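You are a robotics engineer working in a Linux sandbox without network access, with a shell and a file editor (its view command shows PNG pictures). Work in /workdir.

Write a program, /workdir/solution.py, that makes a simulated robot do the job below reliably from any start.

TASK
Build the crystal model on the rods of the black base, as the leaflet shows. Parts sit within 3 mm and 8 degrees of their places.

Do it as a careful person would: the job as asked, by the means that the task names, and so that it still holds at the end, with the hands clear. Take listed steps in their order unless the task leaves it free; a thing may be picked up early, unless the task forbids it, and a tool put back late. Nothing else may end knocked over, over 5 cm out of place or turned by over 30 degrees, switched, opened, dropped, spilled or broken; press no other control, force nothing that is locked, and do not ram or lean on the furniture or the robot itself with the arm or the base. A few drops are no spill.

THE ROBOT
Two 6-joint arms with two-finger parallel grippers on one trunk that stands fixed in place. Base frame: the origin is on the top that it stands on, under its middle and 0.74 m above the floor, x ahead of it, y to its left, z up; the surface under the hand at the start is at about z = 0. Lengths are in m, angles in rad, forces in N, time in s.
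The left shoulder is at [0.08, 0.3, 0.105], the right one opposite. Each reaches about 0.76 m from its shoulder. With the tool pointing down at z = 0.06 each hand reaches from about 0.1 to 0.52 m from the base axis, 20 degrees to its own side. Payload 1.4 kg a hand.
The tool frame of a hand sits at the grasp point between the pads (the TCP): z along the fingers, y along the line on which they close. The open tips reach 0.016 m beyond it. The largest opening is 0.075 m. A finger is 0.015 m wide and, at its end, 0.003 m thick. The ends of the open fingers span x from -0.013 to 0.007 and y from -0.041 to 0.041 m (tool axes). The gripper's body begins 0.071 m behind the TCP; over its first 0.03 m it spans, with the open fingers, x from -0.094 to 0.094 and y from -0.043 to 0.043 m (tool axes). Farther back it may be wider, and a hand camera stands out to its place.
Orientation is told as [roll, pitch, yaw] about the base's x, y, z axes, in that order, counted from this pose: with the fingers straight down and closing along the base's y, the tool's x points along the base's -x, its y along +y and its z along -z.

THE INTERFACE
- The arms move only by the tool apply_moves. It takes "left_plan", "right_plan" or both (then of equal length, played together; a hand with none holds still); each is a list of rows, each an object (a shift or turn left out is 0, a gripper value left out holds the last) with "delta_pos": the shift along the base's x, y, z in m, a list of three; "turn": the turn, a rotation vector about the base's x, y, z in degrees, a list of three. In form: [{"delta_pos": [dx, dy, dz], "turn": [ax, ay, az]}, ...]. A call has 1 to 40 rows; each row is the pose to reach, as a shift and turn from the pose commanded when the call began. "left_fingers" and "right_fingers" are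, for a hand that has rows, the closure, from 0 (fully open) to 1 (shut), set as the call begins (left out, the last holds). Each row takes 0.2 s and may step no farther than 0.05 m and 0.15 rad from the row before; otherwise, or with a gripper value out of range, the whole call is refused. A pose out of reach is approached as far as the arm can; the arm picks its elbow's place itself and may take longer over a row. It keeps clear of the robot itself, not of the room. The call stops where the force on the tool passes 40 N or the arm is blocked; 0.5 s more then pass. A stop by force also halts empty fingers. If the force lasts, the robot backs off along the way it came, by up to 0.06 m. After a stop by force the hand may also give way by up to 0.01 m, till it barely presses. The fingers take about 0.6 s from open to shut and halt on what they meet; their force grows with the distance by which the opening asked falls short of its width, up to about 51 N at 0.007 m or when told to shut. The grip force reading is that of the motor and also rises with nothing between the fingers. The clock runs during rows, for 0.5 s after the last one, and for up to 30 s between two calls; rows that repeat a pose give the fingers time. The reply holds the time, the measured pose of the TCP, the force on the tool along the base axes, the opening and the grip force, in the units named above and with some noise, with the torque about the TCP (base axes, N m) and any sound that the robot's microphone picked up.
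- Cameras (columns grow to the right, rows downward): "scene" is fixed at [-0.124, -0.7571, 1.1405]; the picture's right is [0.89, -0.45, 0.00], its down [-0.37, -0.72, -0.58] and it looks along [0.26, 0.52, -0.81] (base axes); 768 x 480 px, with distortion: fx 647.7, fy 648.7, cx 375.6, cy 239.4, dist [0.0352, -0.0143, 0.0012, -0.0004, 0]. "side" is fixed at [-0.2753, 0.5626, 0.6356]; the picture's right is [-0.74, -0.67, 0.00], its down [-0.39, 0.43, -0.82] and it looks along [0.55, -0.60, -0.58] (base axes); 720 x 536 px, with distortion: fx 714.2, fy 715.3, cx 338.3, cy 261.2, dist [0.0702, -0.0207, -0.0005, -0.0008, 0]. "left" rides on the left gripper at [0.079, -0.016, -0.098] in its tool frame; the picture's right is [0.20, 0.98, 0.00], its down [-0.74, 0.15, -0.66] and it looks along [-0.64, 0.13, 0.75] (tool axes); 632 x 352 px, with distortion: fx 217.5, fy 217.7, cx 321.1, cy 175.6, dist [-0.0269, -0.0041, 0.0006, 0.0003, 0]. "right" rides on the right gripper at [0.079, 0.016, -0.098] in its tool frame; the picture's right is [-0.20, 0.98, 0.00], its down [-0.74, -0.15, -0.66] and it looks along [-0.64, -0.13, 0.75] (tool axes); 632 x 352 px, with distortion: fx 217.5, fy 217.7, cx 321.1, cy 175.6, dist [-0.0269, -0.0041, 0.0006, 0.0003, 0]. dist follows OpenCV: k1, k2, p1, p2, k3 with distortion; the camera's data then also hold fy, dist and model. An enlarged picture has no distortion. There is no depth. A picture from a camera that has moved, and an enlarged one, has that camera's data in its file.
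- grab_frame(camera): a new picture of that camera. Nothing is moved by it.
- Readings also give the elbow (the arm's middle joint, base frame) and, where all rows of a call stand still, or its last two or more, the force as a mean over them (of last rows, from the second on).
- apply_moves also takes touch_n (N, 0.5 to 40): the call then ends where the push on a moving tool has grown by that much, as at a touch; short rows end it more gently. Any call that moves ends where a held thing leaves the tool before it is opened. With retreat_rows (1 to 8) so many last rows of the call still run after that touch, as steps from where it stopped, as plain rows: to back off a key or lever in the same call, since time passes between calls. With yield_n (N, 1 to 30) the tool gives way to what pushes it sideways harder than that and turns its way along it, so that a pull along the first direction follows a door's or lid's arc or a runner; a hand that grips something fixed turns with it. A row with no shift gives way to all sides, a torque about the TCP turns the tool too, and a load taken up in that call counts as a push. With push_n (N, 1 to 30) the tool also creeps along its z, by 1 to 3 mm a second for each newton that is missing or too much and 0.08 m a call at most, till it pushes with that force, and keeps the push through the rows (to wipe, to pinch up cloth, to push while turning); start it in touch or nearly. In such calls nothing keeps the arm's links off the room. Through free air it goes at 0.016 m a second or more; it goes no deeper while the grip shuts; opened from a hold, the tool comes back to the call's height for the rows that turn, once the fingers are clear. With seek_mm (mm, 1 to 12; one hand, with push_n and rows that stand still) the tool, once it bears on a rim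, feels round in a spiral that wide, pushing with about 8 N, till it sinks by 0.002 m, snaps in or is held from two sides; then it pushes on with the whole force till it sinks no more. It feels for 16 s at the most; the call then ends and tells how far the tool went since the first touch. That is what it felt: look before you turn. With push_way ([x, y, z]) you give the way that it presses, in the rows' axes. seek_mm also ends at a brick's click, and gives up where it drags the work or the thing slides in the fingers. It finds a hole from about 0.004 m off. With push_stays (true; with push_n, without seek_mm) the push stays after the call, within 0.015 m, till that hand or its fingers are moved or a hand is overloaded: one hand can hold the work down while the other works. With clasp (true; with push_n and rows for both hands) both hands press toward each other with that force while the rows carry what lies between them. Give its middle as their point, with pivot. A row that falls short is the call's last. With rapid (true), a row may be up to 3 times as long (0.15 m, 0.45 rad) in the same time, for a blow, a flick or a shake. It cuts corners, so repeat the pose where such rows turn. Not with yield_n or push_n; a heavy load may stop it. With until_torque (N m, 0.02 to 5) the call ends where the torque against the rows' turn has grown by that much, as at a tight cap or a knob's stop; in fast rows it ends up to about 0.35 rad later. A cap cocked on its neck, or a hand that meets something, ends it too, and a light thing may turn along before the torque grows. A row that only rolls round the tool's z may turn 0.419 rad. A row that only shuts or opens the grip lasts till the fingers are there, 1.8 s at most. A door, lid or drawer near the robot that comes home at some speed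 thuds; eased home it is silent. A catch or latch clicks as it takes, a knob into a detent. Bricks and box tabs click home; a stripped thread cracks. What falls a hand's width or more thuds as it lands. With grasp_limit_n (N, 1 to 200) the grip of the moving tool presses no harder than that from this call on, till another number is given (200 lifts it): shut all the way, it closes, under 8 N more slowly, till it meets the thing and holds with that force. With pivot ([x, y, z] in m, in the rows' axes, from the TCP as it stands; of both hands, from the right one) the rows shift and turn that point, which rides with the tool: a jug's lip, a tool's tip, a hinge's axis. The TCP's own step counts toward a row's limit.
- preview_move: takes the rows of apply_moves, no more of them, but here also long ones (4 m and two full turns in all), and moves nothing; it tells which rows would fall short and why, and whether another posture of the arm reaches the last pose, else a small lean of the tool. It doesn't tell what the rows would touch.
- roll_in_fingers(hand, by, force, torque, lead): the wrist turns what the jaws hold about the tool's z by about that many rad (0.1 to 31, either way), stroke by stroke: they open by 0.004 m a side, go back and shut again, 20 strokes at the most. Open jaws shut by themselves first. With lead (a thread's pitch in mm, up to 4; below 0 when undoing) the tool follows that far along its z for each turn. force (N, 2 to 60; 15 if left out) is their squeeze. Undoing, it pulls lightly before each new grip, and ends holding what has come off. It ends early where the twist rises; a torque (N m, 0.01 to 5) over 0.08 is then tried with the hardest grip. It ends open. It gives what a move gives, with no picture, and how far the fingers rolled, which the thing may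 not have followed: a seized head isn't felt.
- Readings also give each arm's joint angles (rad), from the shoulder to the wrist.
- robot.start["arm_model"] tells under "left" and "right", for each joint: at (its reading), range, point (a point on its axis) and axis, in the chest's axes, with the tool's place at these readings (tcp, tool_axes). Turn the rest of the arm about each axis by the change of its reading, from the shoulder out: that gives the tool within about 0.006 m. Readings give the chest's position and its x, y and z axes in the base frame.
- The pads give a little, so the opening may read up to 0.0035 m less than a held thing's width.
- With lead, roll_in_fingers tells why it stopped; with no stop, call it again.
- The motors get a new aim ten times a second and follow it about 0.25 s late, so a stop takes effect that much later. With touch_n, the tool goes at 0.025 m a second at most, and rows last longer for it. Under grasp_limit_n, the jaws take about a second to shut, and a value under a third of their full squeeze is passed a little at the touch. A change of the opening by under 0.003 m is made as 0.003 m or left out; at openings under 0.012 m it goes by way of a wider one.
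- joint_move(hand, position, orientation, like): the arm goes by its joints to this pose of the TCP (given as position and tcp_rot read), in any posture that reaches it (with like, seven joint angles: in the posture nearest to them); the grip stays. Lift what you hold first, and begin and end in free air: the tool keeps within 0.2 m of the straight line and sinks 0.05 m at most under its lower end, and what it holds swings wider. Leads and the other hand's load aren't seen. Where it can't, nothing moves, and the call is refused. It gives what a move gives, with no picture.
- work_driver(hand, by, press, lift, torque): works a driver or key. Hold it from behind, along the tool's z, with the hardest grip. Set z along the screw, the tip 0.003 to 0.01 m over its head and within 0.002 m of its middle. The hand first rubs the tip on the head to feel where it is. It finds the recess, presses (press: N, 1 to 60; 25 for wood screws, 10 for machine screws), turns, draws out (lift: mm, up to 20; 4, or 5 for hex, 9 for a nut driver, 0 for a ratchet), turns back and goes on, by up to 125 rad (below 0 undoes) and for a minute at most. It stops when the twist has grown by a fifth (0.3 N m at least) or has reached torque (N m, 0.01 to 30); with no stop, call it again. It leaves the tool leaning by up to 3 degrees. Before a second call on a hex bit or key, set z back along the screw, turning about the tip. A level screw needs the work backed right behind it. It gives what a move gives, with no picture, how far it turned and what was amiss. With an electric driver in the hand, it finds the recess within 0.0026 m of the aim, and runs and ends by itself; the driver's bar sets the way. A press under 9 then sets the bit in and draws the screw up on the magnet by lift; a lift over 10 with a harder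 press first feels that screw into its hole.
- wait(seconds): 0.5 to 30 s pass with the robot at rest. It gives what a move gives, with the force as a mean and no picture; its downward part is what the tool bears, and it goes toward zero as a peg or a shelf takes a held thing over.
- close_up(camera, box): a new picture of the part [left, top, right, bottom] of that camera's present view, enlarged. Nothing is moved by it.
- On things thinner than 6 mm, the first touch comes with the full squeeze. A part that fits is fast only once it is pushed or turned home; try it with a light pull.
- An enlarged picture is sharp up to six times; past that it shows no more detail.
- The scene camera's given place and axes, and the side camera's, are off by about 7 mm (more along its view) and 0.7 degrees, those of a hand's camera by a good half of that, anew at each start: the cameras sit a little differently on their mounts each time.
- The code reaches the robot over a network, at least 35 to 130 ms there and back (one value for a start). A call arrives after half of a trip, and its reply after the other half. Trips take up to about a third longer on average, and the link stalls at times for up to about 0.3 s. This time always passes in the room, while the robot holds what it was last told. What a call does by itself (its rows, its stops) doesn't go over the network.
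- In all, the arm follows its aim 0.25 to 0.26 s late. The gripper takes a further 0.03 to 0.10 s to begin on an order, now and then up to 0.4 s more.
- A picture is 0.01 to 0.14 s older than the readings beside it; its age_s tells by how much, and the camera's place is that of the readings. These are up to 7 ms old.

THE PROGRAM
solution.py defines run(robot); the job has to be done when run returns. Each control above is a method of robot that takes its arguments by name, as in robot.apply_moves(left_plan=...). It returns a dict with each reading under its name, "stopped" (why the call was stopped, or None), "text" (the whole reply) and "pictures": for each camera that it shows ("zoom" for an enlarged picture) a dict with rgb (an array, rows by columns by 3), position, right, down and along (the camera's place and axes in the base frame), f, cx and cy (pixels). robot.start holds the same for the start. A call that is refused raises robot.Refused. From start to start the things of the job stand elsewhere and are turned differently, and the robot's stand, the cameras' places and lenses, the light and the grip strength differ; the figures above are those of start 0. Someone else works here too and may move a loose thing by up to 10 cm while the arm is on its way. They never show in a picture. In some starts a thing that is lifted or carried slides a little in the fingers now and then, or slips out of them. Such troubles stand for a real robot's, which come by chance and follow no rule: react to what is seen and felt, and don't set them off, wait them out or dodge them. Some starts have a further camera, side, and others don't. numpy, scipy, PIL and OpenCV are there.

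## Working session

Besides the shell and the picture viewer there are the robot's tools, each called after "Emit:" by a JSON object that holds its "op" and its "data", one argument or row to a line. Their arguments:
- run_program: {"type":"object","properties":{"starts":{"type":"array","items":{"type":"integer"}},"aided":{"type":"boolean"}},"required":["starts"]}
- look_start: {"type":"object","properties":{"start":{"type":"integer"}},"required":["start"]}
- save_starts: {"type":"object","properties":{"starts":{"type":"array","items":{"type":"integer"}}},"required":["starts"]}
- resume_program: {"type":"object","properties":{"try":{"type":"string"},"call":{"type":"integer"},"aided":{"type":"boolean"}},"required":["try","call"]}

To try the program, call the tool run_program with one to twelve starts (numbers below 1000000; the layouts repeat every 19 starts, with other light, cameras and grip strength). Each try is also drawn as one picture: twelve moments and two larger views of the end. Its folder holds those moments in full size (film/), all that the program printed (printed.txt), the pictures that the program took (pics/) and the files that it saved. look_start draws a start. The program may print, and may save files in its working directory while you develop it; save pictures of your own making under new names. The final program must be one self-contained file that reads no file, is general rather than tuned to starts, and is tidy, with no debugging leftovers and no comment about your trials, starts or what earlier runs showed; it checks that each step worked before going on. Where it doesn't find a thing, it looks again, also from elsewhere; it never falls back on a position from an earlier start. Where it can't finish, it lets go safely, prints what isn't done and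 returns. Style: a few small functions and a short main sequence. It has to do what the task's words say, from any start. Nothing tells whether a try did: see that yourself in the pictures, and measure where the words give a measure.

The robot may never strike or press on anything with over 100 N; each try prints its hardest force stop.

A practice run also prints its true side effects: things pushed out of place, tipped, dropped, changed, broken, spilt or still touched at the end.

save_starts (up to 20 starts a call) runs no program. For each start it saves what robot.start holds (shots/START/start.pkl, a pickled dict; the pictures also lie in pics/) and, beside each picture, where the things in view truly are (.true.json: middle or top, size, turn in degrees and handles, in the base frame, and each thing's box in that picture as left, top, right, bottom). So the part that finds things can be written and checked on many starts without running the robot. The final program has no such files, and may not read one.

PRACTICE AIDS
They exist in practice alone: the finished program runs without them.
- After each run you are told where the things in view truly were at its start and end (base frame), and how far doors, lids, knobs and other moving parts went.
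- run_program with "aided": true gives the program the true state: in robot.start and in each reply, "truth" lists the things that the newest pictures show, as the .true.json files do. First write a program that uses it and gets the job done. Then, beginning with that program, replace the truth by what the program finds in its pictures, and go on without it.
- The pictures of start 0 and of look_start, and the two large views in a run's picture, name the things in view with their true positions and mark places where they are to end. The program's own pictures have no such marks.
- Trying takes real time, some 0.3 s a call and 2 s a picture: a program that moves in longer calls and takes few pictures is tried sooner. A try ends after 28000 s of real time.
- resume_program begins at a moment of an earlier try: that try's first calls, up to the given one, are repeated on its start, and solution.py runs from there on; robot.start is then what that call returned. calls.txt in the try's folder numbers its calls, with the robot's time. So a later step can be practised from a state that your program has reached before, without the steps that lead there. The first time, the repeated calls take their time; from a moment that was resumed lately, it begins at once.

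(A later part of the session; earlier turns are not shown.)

Emit:
{"op": "run_program", "data": {
  "starts": [6]
}}

```text
start 6: the program ran to its end; ended at 1 s after 6 calls; force stops 0; side effects: none; picture: runs/002_start6/film.png
truly, at the start (base frame, m): model base middle [0.375, 0.151, 0.067], turned -87.0 degrees; green ball middle [0.254, 0.366, 0.017], turned 158.0 degrees; green ball middle [0.475, 0.419, 0.017], turned -19.0 degrees; white spacer middle [0.39, 0.28, 0.04], turned -90.0 degrees; green ball middle [0.374, 0.518, 0.017], turned -9.0 degrees; green ball middle [0.242, 0.225, 0.017], turned -144.0 degrees; white spacer middle [0.39, 0.34, 0.04], turned -90.0 degrees; green ball middle [0.386, -0.021, 0.029], turned 158.0 degrees; green ball middle [0.494, -0.158, 0.017], turned -179.0 degrees; white spacer middle [0.403, -0.143, 0.04], turned -93.0 degrees; green ball middle [0.231, 0.062, 0.017], turned 89.0 degrees; green ball middle [0.28, -0.173, 0.017], turned -16.0 degrees; white spacer middle [0.407, -0.084, 0.04], turned -93.0 degrees; orange spacer middle [0.438, 0.327, 0.023], turned 142.0 degrees; purple ball middle [0.319, -0.29, 0.015], turned -162.0 degrees; peg board middle [0.355, 0.37, 0.012], turned -90.0 degrees
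truly, at the end (base frame, m): model base middle [0.375, 0.151, 0.067], turned -87.0 degrees; green ball middle [0.254, 0.366, 0.017], turned 158.0 degrees; green ball middle [0.475, 0.419, 0.017], turned -19.0 degrees; white spacer middle [0.39, 0.28, 0.04], turned -90.0 degrees; green ball middle [0.374, 0.518, 0.017], turned -9.0 degrees; green ball middle [0.242, 0.225, 0.017], turned -144.0 degrees; white spacer middle [0.39, 0.34, 0.04], turned -90.0 degrees; green ball middle [0.386, -0.021, 0.029], turned 158.0 degrees; green ball middle [0.494, -0.158, 0.017], turned -179.0 degrees; white spacer middle [0.403, -0.143, 0.04], turned -93.0 degrees; green ball middle [0.231, 0.062, 0.017], turned 89.0 degrees; green ball middle [0.28, -0.173, 0.017], turned -16.0 degrees; white spacer middle [0.407, -0.084, 0.04], turned -93.0 degrees; orange spacer middle [0.438, 0.327, 0.023], turned 142.0 degrees; purple ball middle [0.319, -0.29, 0.015], turned -162.0 degrees; peg board middle [0.355, 0.37, 0.012], turned -90.0 degrees
1.61 times; it has an f, cx and cy of its own
{'position': array([-0.0551, -0.38  ,  0.831 ]), 'right': array([ 0.7961, -0.6052,  0.    ]), 'down': array([-0.4615, -0.6071, -0.6469]), 'along': array([ 0.3915,  0.515 , -0.7626]), 'f': 1001.6, 'cx': 137.5, 'cy': 382.7, 'age_s': 0.086, 'rgb': (480, 768, 3)}
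3.44 times; it has an f, cx and cy of its own
{'position': array([-0.0551, -0.38  ,  0.831 ]), 'right': array([ 0.7961, -0.6052,  0.    ]), 'down': array([-0.4615, -0.6071, -0.6469]), 'along': array([ 0.3915,  0.515 , -0.7626]), 'f': 2147.1, 'cx': 59.4, 'cy': 752.4, 'age_s': 0.073, 'rgb': (480, 768, 3)}
3.01 times; it has an f, cx and cy of its own
{'position': array([-0.0551, -0.38  ,  0.831 ]), 'right': array([ 0.7961, -0.6052,  0.    ]), 'down': array([-0.4615, -0.6071, -0.6469]), 'along': array([ 0.3915,  0.515 , -0.7626]), 'f': 1878.3, 'cx': -198.9, 'cy': 538.3, 'age_s': 0.079, 'rgb': (480, 768, 3)}
3.44 times; it has an f, cx and cy of its own
{'position': array([-0.0551, -0.38  ,  0.831 ]), 'right': array([ 0.7961, -0.6052,  0.    ]), 'down': array([-0.4615, -0.6071, -0.6469]), 'along': array([ 0.3915,  0.515 , -0.7626]), 'f': 2142.1, 'cx': 60.2, 'cy': 443.7, 'age_s': 0.086, 'rgb': (480, 768, 3)}
3.44 times; it has an f, cx and cy of its own
{'position': array([-0.0551, -0.38  ,  0.831 ]), 'right': array([ 0.7961, -0.6052,  0.    ]), 'down': array([-0.4615, -0.6071, -0.6469]), 'along': array([ 0.3915,  0.515 , -0.7626]), 'f': 2142.1, 'cx': -145.1, 'cy': 272.4, 'age_s': 0.063, 'rgb': (480, 768, 3)}
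3.43 times; it has an f, cx and cy of its own
{'position': array([-0.0551, -0.38  ,  0.831 ]), 'right': array([ 0.7961, -0.6052,  0.    ]), 'down': array([-0.4615, -0.6071, -0.6469]), 'along': array([ 0.3915,  0.515 , -0.7626]), 'f': 2140.8, 'cx': 317.3, 'cy': 255.0, 'age_s': 0.059, 'rgb': (480, 768, 3)}
```

View /workdir/v/side.png

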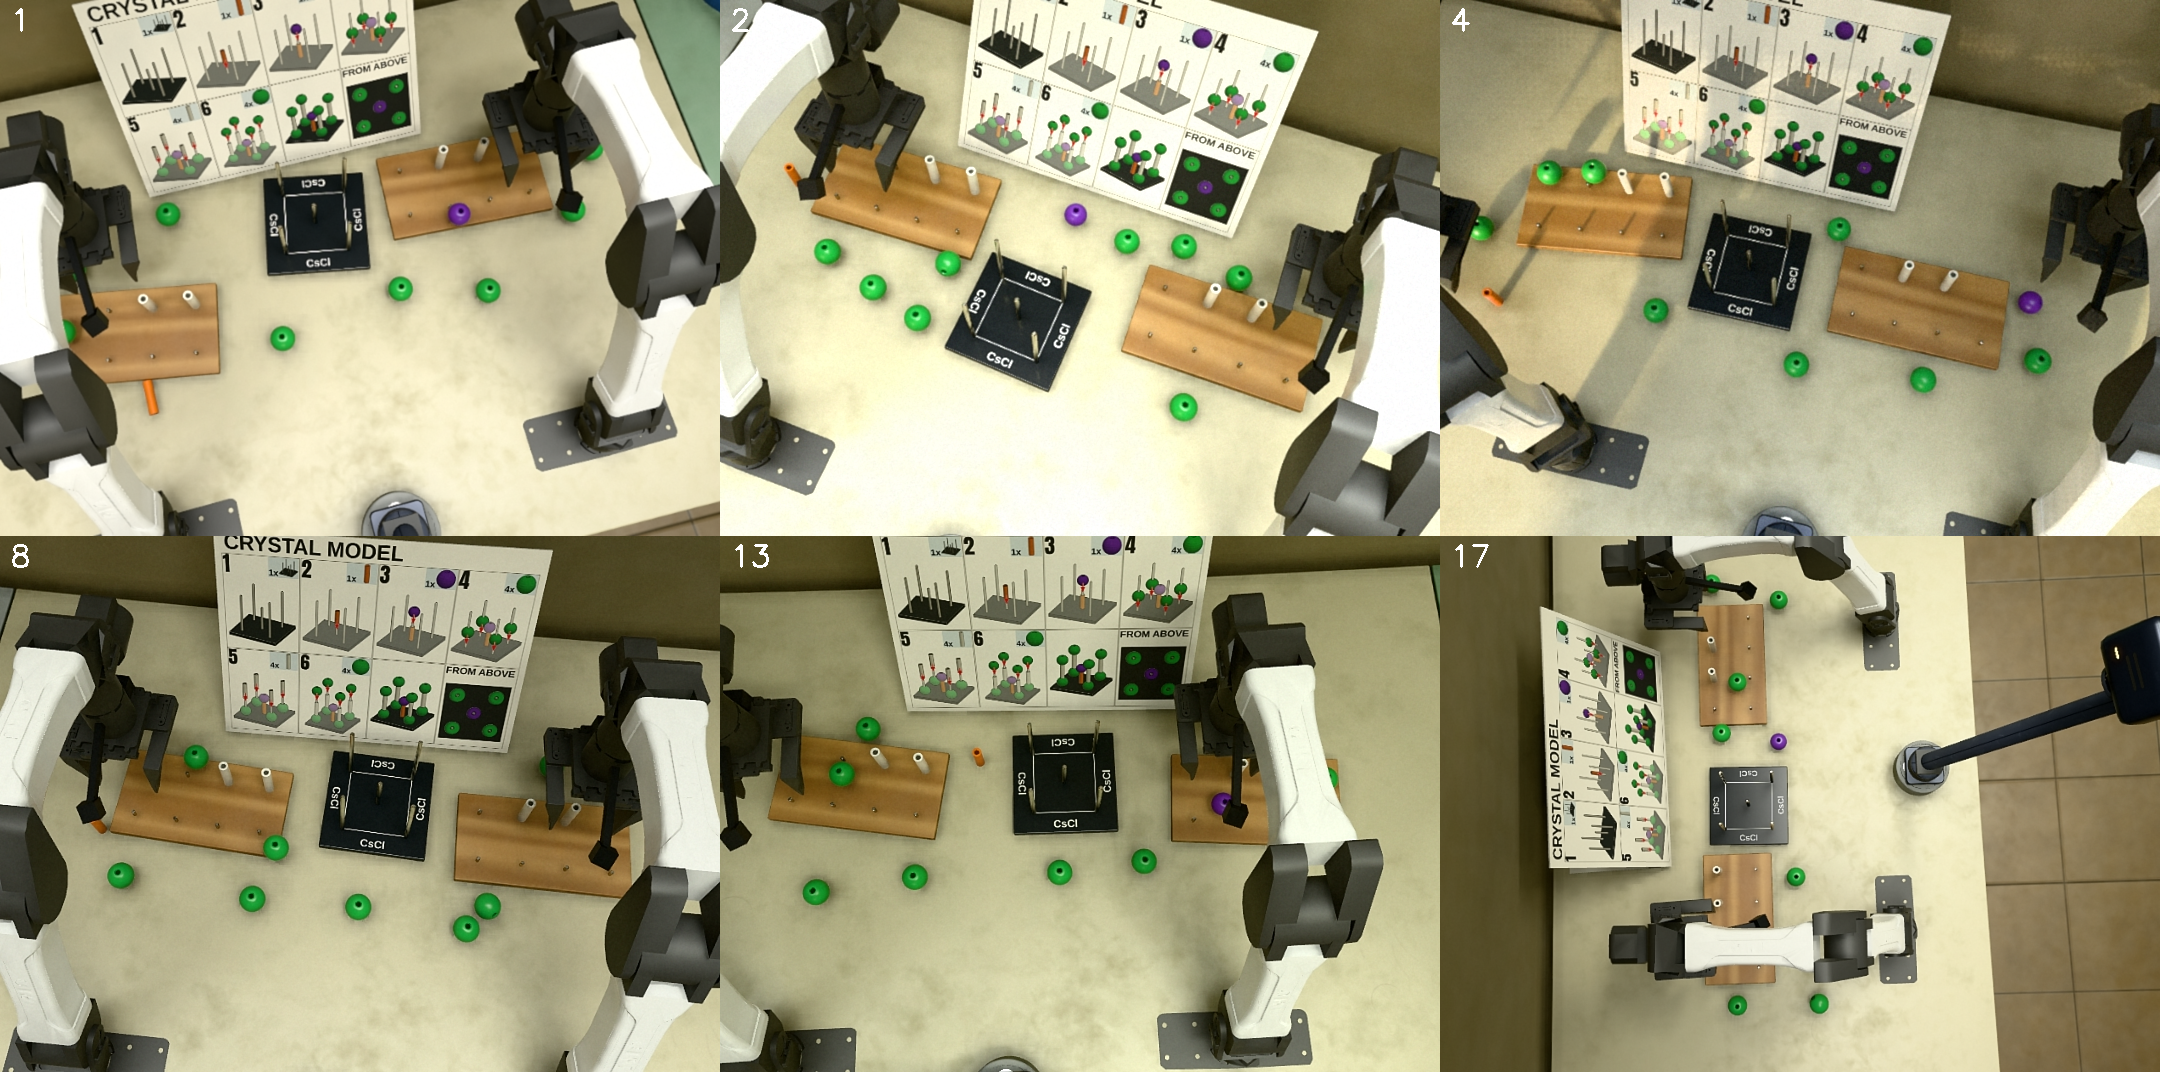

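```bash
cd /workdir; ls -R runs/002_start6; cat runs/002_start6/calls.txt; python3 -c "
import cv2,glob,numpy as np
f=sorted(glob.glob('runs/002_start6/pics/*zoom*.png'))
print(f)
im=[cv2.imread(x) for x in f]
cv2.imwrite('v/a.png',np.vstack([np.hstack(im[1:3]),np.hstack(im[3:5])]))
cv2.imwrite('v/b.png',im[5])
"
```

```text
runs/002_start6:
calls.txt
film
film.png
pics
printed.txt
solution.py

runs/002_start6/film:
00_0s.png
01_0s.png
02_0s.png
03_0s.png
04_0s.png
05_0s.png
06_1s.png
07_1s.png
08_1s.png
09_1s.png
10_1s.png
11_1s.png

runs/002_start6/pics:
000_left.json
000_left.png
000_right.json
000_right.png
000_scene.json
000_scene.png
000_side.json
000_side.png
001_zoom.json
001_zoom.png
002_zoom.json
002_zoom.png
003_zoom.json
003_zoom.png
004_zoom.json
004_zoom.png
005_zoom.json
005_zoom.png
006_zoom.json
006_zoom.png
1 0.1 s close_up
2 0.2 s close_up
3 0.4 s close_up
4 0.5 s close_up
5 0.6 s close_up
6 0.8 s close_up
['runs/002_start6/pics/001_zoom.png', 'runs/002_start6/pics/002_zoom.png', 'runs/002_start6/pics/003_zoom.png', 'runs/002_start6/pics/004_zoom.png', 'runs/002_start6/pics/005_zoom.png', 'runs/002_start6/pics/006_zoom.png']
```

View /workdir/v/a.png

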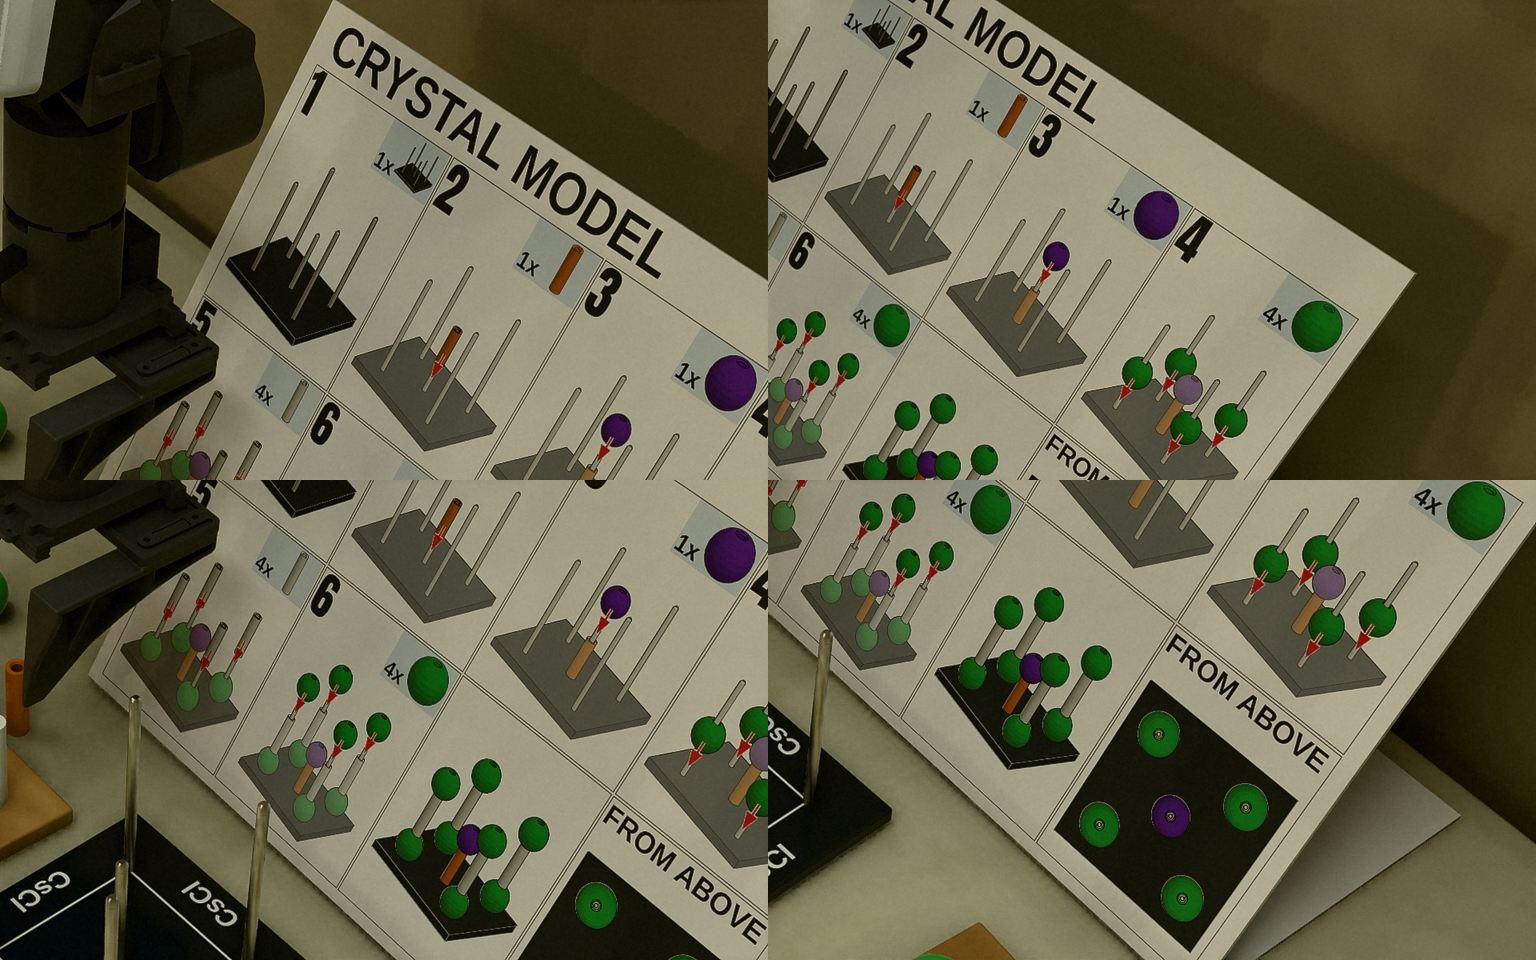

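View /workdir/v/b.png

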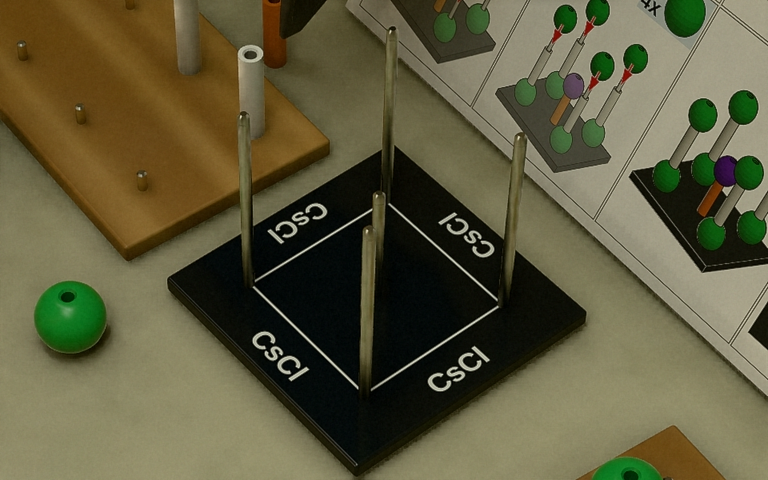

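```bash
cd /workdir; cat > kin.py <<'E'
import numpy as np, pickle
from scipy.spatial.transform import Rotation as Rot
def rot(a): return Rot.from_rotvec(a).as_matrix()
s=pickle.load(open('shots/0/start.pkl','rb'))
for h in ('left','right'):
    m=s['arm_model'][h]
    at=np.array(m['at']);P=np.array(m['point']);A=np.array(m['axis'])
    # pose at canonical joints
    q=np.array([0,0,0,np.pi/2,np.pi/2,np.pi/2,0])
    R=np.eye(3);t=np.zeros(3)
    for i in range(7):
        if i==2: continue
        a=A[i]/np.linalg.norm(A[i])
        print(h,i,np.round(R@P[i]+t,4),np.round(R@a,4))
        r=rot(a*(q[i]-at[i])); t=t+R@(P[i]-r@P[i]); R=R@r
    print(np.round(R@m['tcp']+t,4)); print(np.round(R@np.array(m['tool_axes']).T,4))
E
python3 kin.py
cat > solution.py <<'E'
import numpy as np, cv2, time
def run(robot):
    print([a for a in dir(robot) if not a.startswith('_')])
    def mv(**k):
        t=time.time(); r=robot.apply_moves(**k); print('real',round(time.time()-t,2),list(r['pictures']) if 'pictures' in r else None, list(r)); print(r['text']); return r
    mv(left_plan=[{'delta_pos':[-0.02*i,0,0.01*i],'turn':[0,-5*i,0]} for i in range(1,6)])
    mv(left_plan=[{'delta_pos':[0,0,0]}]*3)
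    t=time.time(); r=robot.grab_frame(camera='left'); print(time.time()-t, list(r), r['text'])
    t=time.time(); r=robot.close_up(camera='left',box=[260,140,365,199]); print(time.time()-t, list(r), r['text'])
    t=time.time(); r=robot.wait(seconds=0.5); print(time.time()-t, list(r), r['text'])
    t=time.time(); r=robot.preview_move(left_plan=[{'delta_pos':[0.3,0,0.1]}]); print(time.time()-t, list(r), r['text'])
    for k in range(6):
        r=robot.apply_moves(left_plan=[{'delta_pos':[0.001,0,0]}]); print(r['left_position'],r['left_tcp_rot'],r['left_ft_force'])
    for k in range(6):
        r=robot.apply_moves(left_plan=[{'delta_pos':[0,-0.001,0]}]); print(r['left_position'],r['left_tcp_rot'],r['left_ft_force'])
    for k in range(6):
        r=robot.apply_moves(left_plan=[{'delta_pos':[0,0,-0.001]}]); print(r['left_position'],r['left_tcp_rot'],r['left_ft_force'])
    mv(left_plan=[{}],left_fingers=1.0)
    t=time.time(); r=robot.grab_frame(camera='left'); print(time.time()-t, list(r), r['text'])
    t=time.time(); r=robot.close_up(camera='left',box=[260,110,400,189]); print(time.time()-t, list(r), r['text'])
E
```

```text
left 0 [ 0.06    0.3    -0.0409] [ 0.  0. -1.]
left 1 [0.08 0.3  0.  ] [-0.  1.  0.]
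left 3 [0.0799 0.3    0.264 ] [-0.  1. -0.]
left 4 [0.3249 0.3    0.324 ] [-0.  1. -0.]
left 5 [0.3645 0.3    0.25  ] [ 1. -0.  0.]
left 6 [0.325  0.3    0.2147] [-1.e-04 -1.e-04  1.e+00]
[0.281  0.3    0.0838]
[[-1.e+00 -1.e-04  1.e-04]
 [-1.e-04  1.e+00  1.e-04]
 [-1.e-04  1.e-04 -1.e+00]]
right 0 [ 0.06   -0.3    -0.0409] [0. 0. 1.]
right 1 [ 0.08 -0.3   0.  ] [-0.  1.  0.]
right 3 [ 0.08  -0.3    0.264] [-0.  1. -0.]
right 4 [ 0.325 -0.3    0.324] [-0.  1.  0.]
right 5 [ 0.3645 -0.3     0.25  ] [-1.e+00 -1.e-04 -0.e+00]
right 6 [ 0.3249 -0.3     0.2148] [ 1.e-04 -1.e-04 -1.e+00]
[ 0.281  -0.3     0.0837]
[[-1.0001e+00  0.0000e+00  1.0000e-04]
 [ 1.0000e-04  1.0000e+00 -1.0000e-04]
 [-0.0000e+00 -0.0000e+00 -1.0000e+00]]
```

Emit:
{"op": "run_program", "data": {
  "starts": [6]
}}

```text
start 6: the program ran to its end; ended at 21 s after 27 calls; force stops 0; side effects: none; picture: runs/003_start6/film.png
truly, at the start (base frame, m): model base middle [0.375, 0.151, 0.067], turned -87.0 degrees; green ball middle [0.254, 0.366, 0.017], turned 158.0 degrees; green ball middle [0.475, 0.419, 0.017], turned -19.0 degrees; white spacer middle [0.39, 0.28, 0.04], turned -90.0 degrees; green ball middle [0.374, 0.518, 0.017], turned -9.0 degrees; green ball middle [0.242, 0.225, 0.017], turned -144.0 degrees; white spacer middle [0.39, 0.34, 0.04], turned -90.0 degrees; green ball middle [0.386, -0.021, 0.029], turned 158.0 degrees; green ball middle [0.494, -0.158, 0.017], turned -179.0 degrees; white spacer middle [0.403, -0.143, 0.04], turned -93.0 degrees; green ball middle [0.231, 0.062, 0.017], turned 89.0 degrees; green ball middle [0.28, -0.173, 0.017], turned -16.0 degrees; white spacer middle [0.407, -0.084, 0.04], turned -93.0 degrees;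 orange spacer middle [0.438, 0.327, 0.023], turned 142.0 degrees; purple ball middle [0.319, -0.29, 0.015], turned -162.0 degrees; peg board middle [0.355, 0.37, 0.012], turned -90.0 degrees
truly, at the end (base frame, m): model base middle [0.375, 0.151, 0.067], turned -87.0 degrees; green ball middle [0.254, 0.366, 0.017], turned 158.0 degrees; green ball middle [0.475, 0.419, 0.017], turned -19.0 degrees; white spacer middle [0.39, 0.28, 0.04], turned -90.0 degrees; green ball middle [0.374, 0.518, 0.017], turned -9.0 degrees; green ball middle [0.242, 0.225, 0.017], turned -144.0 degrees; white spacer middle [0.39, 0.34, 0.04], turned -90.0 degrees; green ball middle [0.386, -0.021, 0.029], turned 158.0 degrees; green ball middle [0.494, -0.158, 0.017], turned -179.0 degrees; white spacer middle [0.403, -0.143, 0.04], turned -93.0 degrees; green ball middle [0.231, 0.062, 0.017], turned 89.0 degrees; green ball middle [0.28, -0.173, 0.017], turned -16.0 degrees; white spacer middle [0.407, -0.084, 0.04], turned -93.0 degrees; orange spacer middle [0.438, 0.327, 0.023], turned 142.0 degrees; purple ball middle [0.319, -0.29, 0.015], turned -162.0 degrees; peg board middle [0.355, 0.37, 0.012], turned -90.0 degrees
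-0.016, -0.419, 0.001] [-0.5, 0.6, 0.0]
[0.3, 0.2947, 0.1633] [-0.016, -0.421, 0.002] [0.1, -0.1, -0.3]
[0.3005, 0.2949, 0.1624] [-0.016, -0.419, 0.004] [-2.1, 0.9, -1.0]
[0.3005, 0.2945, 0.1624] [-0.016, -0.419, 0.002] [-1.6, 0.2, -0.5]
[0.3014, 0.2942, 0.1625] [-0.016, -0.423, 0.002] [0.2, 1.7, -0.2]
[0.3013, 0.2924, 0.1627] [-0.017, -0.423, 0.0] [-0.5, 1.8, 0.9]
[0.3011, 0.2908, 0.1627] [-0.019, -0.423, 0.0] [-0.6, 0.6, -0.6]
[0.3011, 0.2908, 0.1627] [-0.019, -0.423, -0.002] [-1.0, 0.5, 0.4]
[0.3014, 0.29, 0.162] [-0.019, -0.419, -0.002] [-0.5, 0.9, -0.4]
[0.3016, 0.2888, 0.1619] [-0.019, -0.419, -0.002] [-0.9, 0.8, -0.6]
[0.3018, 0.2884, 0.162] [-0.019, -0.42, -0.002] [-0.7, 0.9, 0.5]
[0.3035, 0.2883, 0.1621] [-0.019, -0.428, -0.002] [0.0, 0.7, 1.4]
[0.3033, 0.2883, 0.1608] [-0.019, -0.426, -0.002] [0.1, 0.7, 1.8]
[0.3032, 0.2883, 0.1608] [-0.019, -0.426, -0.002] [0.1, 0.4, 0.9]
[0.3028, 0.2885, 0.1587] [-0.019, -0.422, -0.002] [1.0, 0.7, 1.5]
real 1.45 [] ['stopped', 'text', 'time_s', 'left_position', 'left_tcp_rot', 'left_ft_force', 'left_mean force', 'left_wrist_torque', 'left_opening', 'left_finger_force', 'left_joint angles', 'left_elbow', 'right_position', 'right_tcp_rot', 'right_ft_force', 'right_mean force', 'right_wrist_torque', 'right_opening', 'right_finger_force', 'right_joint angles', 'right_elbow', "left joints allow a turn about the tool's z of", 'chest position', 'chest axes', 'pictures']
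time_s: 20.6
left_position: [0.3027, 0.2892, 0.1583]
left_tcp_rot: [-0.012, -0.422, 0.002]
left_ft_force: [-0.5, 0.3, 0.9]
left_mean force: [0.08, 0.37, 0.92]
left_wrist_torque: [0.02, 0.02, -0.01]
left_opening: 0.0
left_finger_force: 43.4
left_joint angles: [0.042, -0.325, 0.0, 1.974, 1.07, 1.576, 0.038]
left_elbow: [-0.0039, 0.303, 0.3549]
right_position: [0.399, -0.2952, 0.1191]
right_tcp_rot: [0.007, 0.024, -0.007]
right_ft_force: [-1.1, 0.7, -0.1]
right_mean force: [-0.13, 0.02, -0.06]
right_wrist_torque: [0.0, -0.01, 0.02]
right_opening: 0.075
right_finger_force: 0.1
right_joint angles: [0.009, 0.459, 0.0, 1.286, 1.421, 1.564, 0.014]
right_elbow: [0.197, -0.2991, 0.3421]
left joints allow a turn about the tool's z of: [2.269, -2.094]
chest position: [-0.0002, 0.0001, 0.1051]
chest axes: [[1.0, 0.0, 0.0], [0.0, 1.0, 0.0], [0.0, 0.0, 1.0]]
1.1810352802276611 ['stopped', 'text', 'taken', 'pictures'] taken
0.7869307994842529 ['stopped', 'text', '4.42 times; it has an f, cx and cy of its own', 'pictures'] 4.42 times; it has an f, cx and cy of its own
```

```bash
cd /workdir; cut -c1-260 runs/003_start6/printed.txt | head -120; cat runs/003_start6/calls.txt; ls runs/003_start6/pics; python3 -c "
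import cv2,glob,numpy as np
f=sorted(glob.glob('runs/003_start6/pics/*.png'))[4:]
im=[cv2.imread(x) for x in f]
print(f)
cv2.imwrite('v/a.png',np.vstack([np.hstack(im[0:2]),np.hstack(im[2:4])]))
"; cat runs/003_start6/pics/*zoom.json
```

```text
['Refused', 'start']
real 1.73 [] ['stopped', 'text', 'time_s', 'left_position', 'left_tcp_rot', 'left_ft_force', 'left_wrist_torque', 'left_opening', 'left_finger_force', 'left_joint angles', 'left_elbow', 'right_position', 'right_tcp_rot', 'right_ft_force', 'right_wrist_torque',
time_s: 1.6
left_position: [0.2972, 0.295, 0.1634]
left_tcp_rot: [-0.016, -0.412, 0.004]
left_ft_force: [0.6, -1.9, 1.3]
left_wrist_torque: [0.03, 0.05, -0.01]
left_opening: 0.075
left_finger_force: 0.0
left_joint angles: [0.012, -0.335, 0.0, 1.96, 1.103, 1.56, 0.014]
left_elbow: [-0.0071, 0.301, 0.3541]
right_position: [0.399, -0.2951, 0.1191]
right_tcp_rot: [0.007, 0.024, -0.007]
right_ft_force: [0.5, -0.3, 0.1]
right_wrist_torque: [-0.04, -0.01, 0.0]
right_opening: 0.075
right_finger_force: 0.0
right_joint angles: [0.009, 0.459, 0.0, 1.286, 1.421, 1.564, 0.014]
right_elbow: [0.197, -0.2991, 0.3421]
left joints allow a turn about the tool's z of: [2.269, -2.094]
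chest position: [-0.0002, 0.0001, 0.1051]
chest axes: [[1.0, 0.0, 0.0], [0.0, 1.0, 0.0], [0.0, 0.0, 1.0]]
real 1.0 [] ['stopped', 'text', 'time_s', 'left_position', 'left_tcp_rot', 'left_ft_force', 'left_mean force', 'left_wrist_torque', 'left_opening', 'left_finger_force', 'left_joint angles', 'left_elbow', 'right_position', 'right_tcp_rot', 'right_ft_force', 'ri
time_s: 2.8
left_position: [0.2972, 0.2949, 0.1634]
left_tcp_rot: [-0.016, -0.412, 0.002]
left_ft_force: [0.8, 1.3, 1.5]
left_mean force: [1.14, 0.51, 1.72]
left_wrist_torque: [0.03, 0.03, -0.03]
left_opening: 0.075
left_finger_force: 0.1
left_joint angles: [0.012, -0.335, 0.0, 1.96, 1.103, 1.562, 0.014]
left_elbow: [-0.0071, 0.301, 0.3541]
right_position: [0.399, -0.2952, 0.1191]
right_tcp_rot: [0.007, 0.024, -0.007]
right_ft_force: [1.3, 0.1, -0.5]
right_mean force: [-0.04, 0.04, -0.22]
right_wrist_torque: [0.01, 0.01, 0.01]
right_opening: 0.075
right_finger_force: 0.0
right_joint angles: [0.009, 0.459, 0.0, 1.286, 1.421, 1.564, 0.014]
right_elbow: [0.197, -0.2991, 0.3421]
left joints allow a turn about the tool's z of: [2.269, -2.094]
chest position: [-0.0002, 0.0001, 0.1051]
chest axes: [[1.0, 0.0, 0.0], [0.0, 1.0, 0.0], [0.0, 0.0, 1.0]]
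1.4586193561553955 ['stopped', 'text', 'taken', 'pictures'] taken
0.8209068775177002 ['stopped', 'text', '5.95 times; it has an f, cx and cy of its own', 'pictures'] 5.95 times; it has an f, cx and cy of its own
1.1433014869689941 ['stopped', 'text', 'time_s', 'left_position', 'left_tcp_rot', 'left_ft_force', 'left_mean force', 'left_wrist_torque', 'left_opening', 'left_finger_force', 'left_joint angles', 'left_elbow', 'right_position', 'right_tcp_rot', 'right_ft_forc
left_position: [0.2972, 0.2949, 0.1633]
left_tcp_rot: [-0.016, -0.412, 0.002]
left_ft_force: [1.0, 0.9, 2.0]
left_mean force: [1.04, 0.73, 1.51]
left_wrist_torque: [0.02, 0.05, -0.02]
left_opening: 0.075
left_finger_force: 0.0
left_joint angles: [0.012, -0.335, 0.0, 1.96, 1.103, 1.562, 0.014]
left_elbow: [-0.0071, 0.301, 0.3541]
right_position: [0.399, -0.2952, 0.1191]
right_tcp_rot: [0.007, 0.024, -0.007]
right_ft_force: [0.4, -0.6, 0.3]
right_mean force: [0.07, 0.14, -0.09]
right_wrist_torque: [0.03, -0.01, 0.04]
right_opening: 0.075
right_finger_force: 0.2
right_joint angles: [0.009, 0.459, 0.0, 1.286, 1.421, 1.564, 0.014]
right_elbow: [0.197, -0.2991, 0.3421]
chest position: [-0.0002, 0.0001, 0.1051]
chest axes: [[1.0, 0.0, 0.0], [0.0, 1.0, 0.0], [0.0, 0.0, 1.0]]
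0.3276233673095703 ['stopped', 'text', 'left hand would fall short', 'pictures'] left hand would fall short: row 1 (row 1: joint 4 at its end (1 is at the shoulder); short by 0.102 m and 0.0 rad; no clear posture reaches the last pose from here; it does with t
[0.2971, 0.2949, 0.1633] [-0.016, -0.412, 0.002] [1.9, 0.3, 1.9]
[0.298, 0.295, 0.1632] [-0.016, -0.415, 0.002] [1.3, 0.9, 1.3]
[0.298, 0.2948, 0.1631] [-0.016, -0.415, 0.002] [1.2, 0.5, 0.9]
[0.2988, 0.2947, 0.1634] [-0.016, -0.419, 0.001] [-0.5, 0.6, 0.0]
[0.3, 0.2947, 0.1633] [-0.016, -0.421, 0.002] [0.1, -0.1, -0.3]
[0.3005, 0.2949, 0.1624] [-0.016, -0.419, 0.004] [-2.1, 0.9, -1.0]
[0.3005, 0.2945, 0.1624] [-0.016, -0.419, 0.002] [-1.6, 0.2, -0.5]
[0.3014, 0.2942, 0.1625] [-0.016, -0.423, 0.002] [0.2, 1.7, -0.2]
[0.3013, 0.2924, 0.1627] [-0.017, -0.423, 0.0] [-0.5, 1.8, 0.9]
[0.3011, 0.2908, 0.1627] [-0.019, -0.423, 0.0] [-0.6, 0.6, -0.6]
[0.3011, 0.2908, 0.1627] [-0.019, -0.423, -0.002] [-1.0, 0.5, 0.4]
[0.3014, 0.29, 0.162] [-0.019, -0.419, -0.002] [-0.5, 0.9, -0.4]
[0.3016, 0.2888, 0.1619] [-0.019, -0.419, -0.002] [-0.9, 0.8, -0.6]
[0.3018, 0.2884, 0.162] [-0.019, -0.42, -0.002] [-0.7, 0.9, 0.5]
[0.3035, 0.2883, 0.1621] [-0.019, -0.428, -0.002] [0.0, 0.7, 1.4]
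[0.3033, 0.2883, 0.1608] [-0.019, -0.426, -0.002] [0.1, 0.7, 1.8]
[0.3032, 0.2883, 0.1608] [-0.019, -0.426, -0.002] [0.1, 0.4, 0.9]
[0.3028, 0.2885, 0.1587] [-0.019, -0.422, -0.002] [1.0, 0.7, 1.5]
real 1.45 [] ['stopped', 'text', 'time_s', 'left_position', 'left_tcp_rot', 'left_ft_force', 'left_mean force', 'left_wrist_torque', 'left_opening', 'left_finger_force', 'left_joint angles', 'left_elbow', 'right_position', 'right_tcp_rot', 'right_ft_force', 'r
time_s: 20.6
left_position: [0.3027, 0.2892, 0.1583]
left_tcp_rot: [-0.012, -0.422, 0.002]
left_ft_force: [-0.5, 0.3, 0.9]
left_mean force: [0.08, 0.37, 0.92]
left_wrist_torque: [0.02, 0.02, -0.01]
left_opening: 0.0
left_finger_force: 43.4
left_joint angles: [0.042, -0.325, 0.0, 1.974, 1.07, 1.576, 0.038]
left_elbow: [-0.0039, 0.303, 0.3549]
right_position: [0.399, -0.2952, 0.1191]
right_tcp_rot: [0.007, 0.024, -0.007]
right_ft_force: [-1.1, 0.7, -0.1]
right_mean force: [-0.13, 0.02, -0.06]
right_wrist_torque: [0.0, -0.01, 0.02]
right_opening: 0.075
right_finger_force: 0.1
right_joint angles: [0.009, 0.459, 0.0, 1.286, 1.421, 1.564, 0.014]
right_elbow: [0.197, -0.2991, 0.3421]
left joints allow a turn about the tool's z of: [2.269, -2.094]
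chest position: [-0.0002, 0.0001, 0.1051]
chest axes: [[1.0, 0.0, 0.0], [0.0, 1.0, 0.0], [0.0, 0.0, 1.0]]
1.1810352802276611 ['stopped', 'text', 'taken', 'pictures'] taken
0.7869307994842529 ['stopped', 'text', '4.42 times; it has an f, cx and cy of its own', 'pictures'] 4.42 times; it has an f, cx and cy of its own
1 1.6 s apply_moves
2 2.8 s apply_moves
3 2.9 s grab_frame
4 3.0 s close_up
5 4.2 s wait
6 4.3 s preview_move
7 5.1 s apply_moves
8 6.0 s apply_moves
9 6.8 s apply_moves
10 7.6 s apply_moves
11 8.4 s apply_moves
12 9.2 s apply_moves
13 10.1 s apply_moves
14 10.9 s apply_moves
15 11.7 s apply_moves
16 12.6 s apply_moves
17 13.4 s apply_moves
18 14.2 s apply_moves
19 15.0 s apply_moves
20 15.9 s apply_moves
21 16.9 s apply_moves
22 17.7 s apply_moves
23 18.5 s apply_moves
24 19.3 s apply_moves
25 20.6 s apply_moves
26 20.7 s grab_frame
27 20.8 s close_up
000_left.json
000_left.png
000_right.json
000_right.png
000_scene.json
000_scene.png
000_side.json
000_side.png
003_left.json
003_left.png
004_zoom.json
004_zoom.png
029_left.json
029_left.png
030_zoom.json
030_zoom.png
['runs/003_start6/pics/003_left.png', 'runs/003_start6/pics/004_zoom.png', 'runs/003_start6/pics/029_left.png', 'runs/003_start6/pics/030_zoom.png']
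{"position": [0.1857, 0.2797, 0.2216], "right": [-0.182, 0.9788, -0.0943], "down": [0.4135, 0.1632, 0.8958], "along": [0.8921, 0.124, -0.4344], "f": 1293.6, "cx": 367.4, "cy": 212.0, "age_s": 0.047}{"position": [0.191, 0.2738, 0.216], "right": [-0.1817, 0.9789, -0.0928], "down": [0.4053, 0.1605, 0.9], "along": [0.896, 0.1259, -0.4259], "f": 960.6, "cx": 276.2, "cy": 291.6, "age_s": 0.046}Traceback (most recent call last):
  File "<string>", line 6, in <module>
    cv2.imwrite('v/a.png',np.vstack([np.hstack(im[0:2]),np.hstack(im[2:4])]))
                                     ~~~~~~~~~^^^^^^^^^
    return _nx.concatenate(arrs, 1, dtype=dtype, casting=casting)
           ~~~~~~~~~~~~~~~^^^^^^^^^^^^^^^^^^^^^^^^^^^^^^^^^^^^^^^
ValueError: all the input array dimensions except for the concatenation axis must match exactly, but along dimension 0, the array at index 0 has size 352 and the array at index 1 has size 351
```

View /workdir/v/a.png

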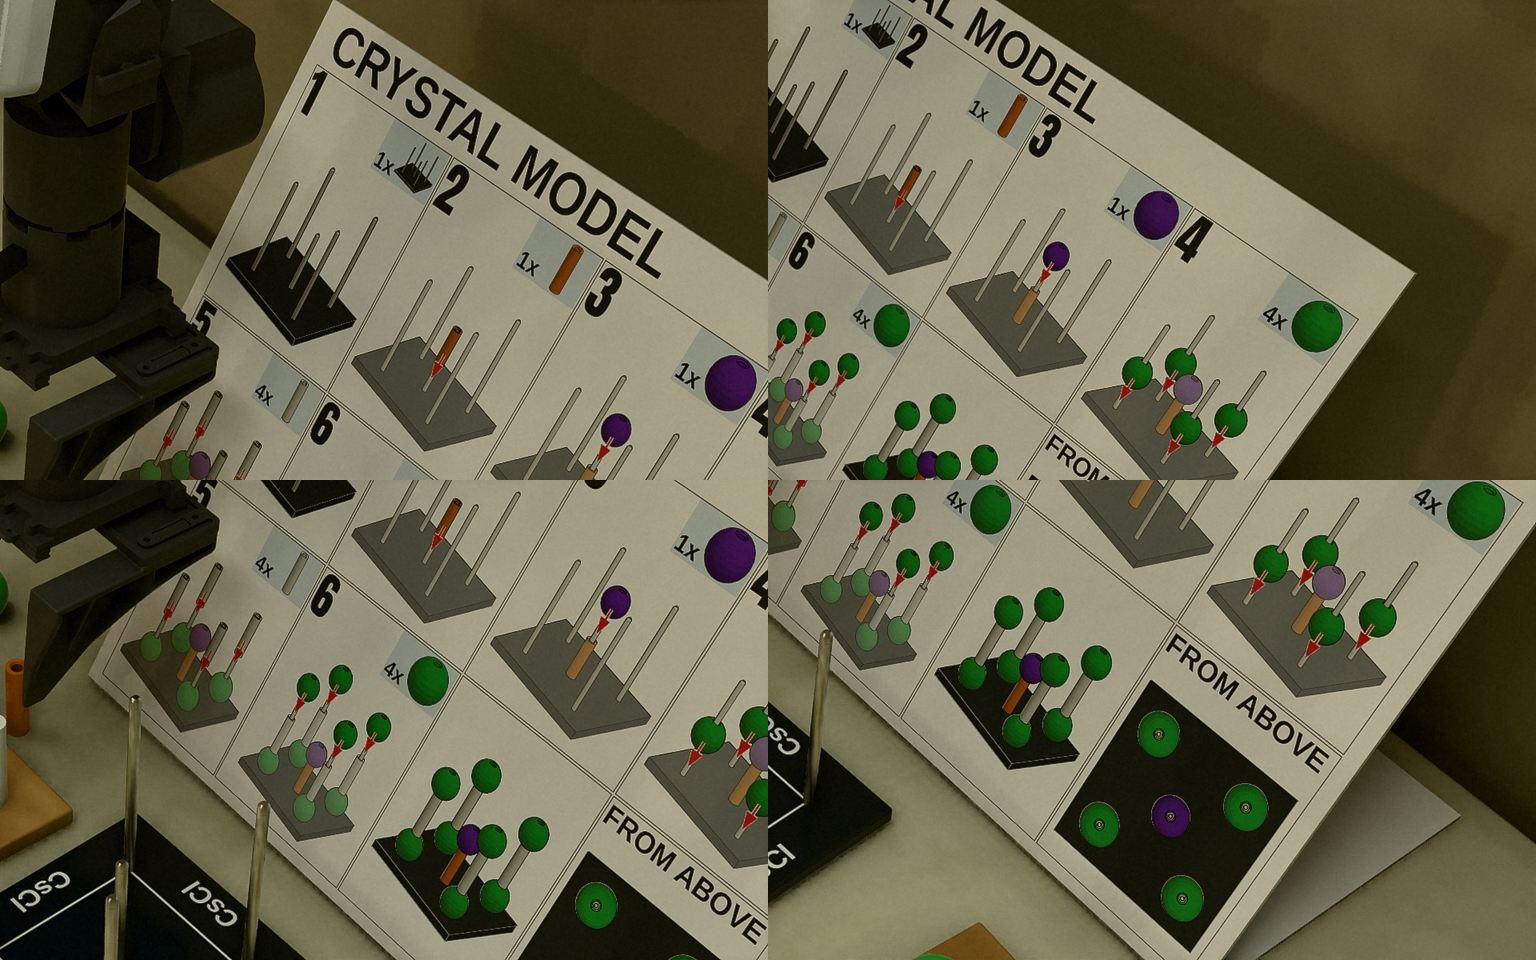

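View /workdir/runs/003_start6/film.png

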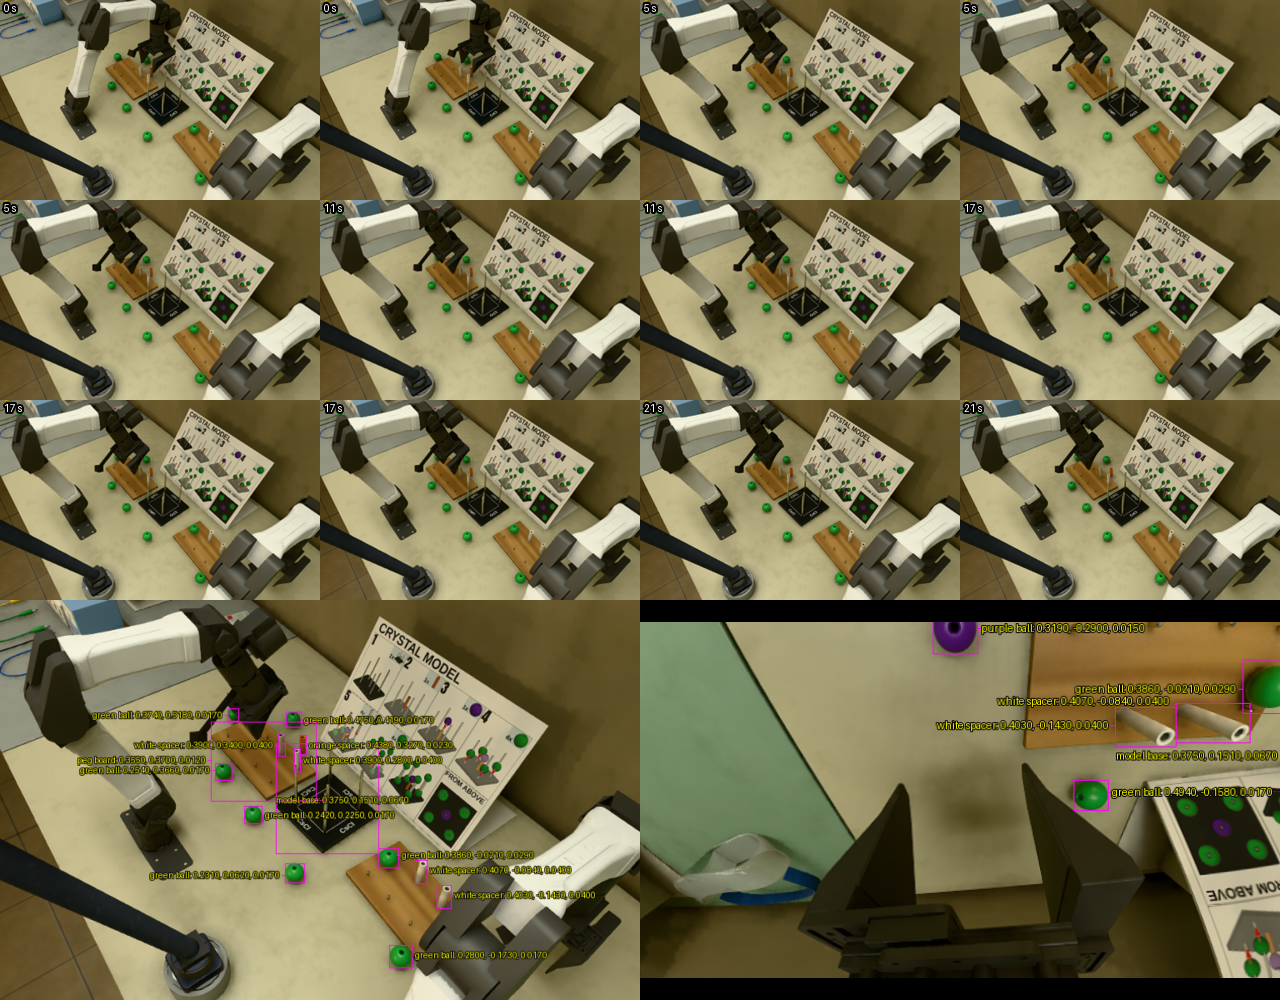

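```bash
cd /workdir; cat > mont.py <<'E'
import cv2,sys,numpy as np,os
def mont(ims,out,cols=2,w=None,labels=None):
    ims=[cv2.imread(i) if isinstance(i,str) else i for i in ims]
    if w: ims=[cv2.resize(i,(w,int(i.shape[0]*w/i.shape[1])),interpolation=cv2.INTER_AREA) for i in ims]
    H=max(i.shape[0] for i in ims);W=max(i.shape[1] for i in ims)
    rows=(len(ims)+cols-1)//cols
    M=np.zeros((rows*H,cols*W,3),np.uint8)
    for k,i in enumerate(ims):
        if i.ndim==2: i=cv2.cvtColor(i,cv2.COLOR_GRAY2BGR)
        y,x=k//cols*H,k%cols*W
        M[y:y+i.shape[0],x:x+i.shape[1]]=i
        if labels: cv2.putText(M,str(labels[k]),(x+4,y+16),0,0.5,(0,255,255),1)
    cv2.imwrite(out,M)
if __name__=='__main__':
    cols=int(sys.argv[1]); w=int(sys.argv[2]) or None; f=sys.argv[3:]
    mont(f,'v/a.png',cols,w,[os.path.basename(x)[:-4] for x in f])
E
python3 mont.py 2 0 runs/003_start6/pics/0{03,04,29,30}*.png
```

```text
(no output)
```

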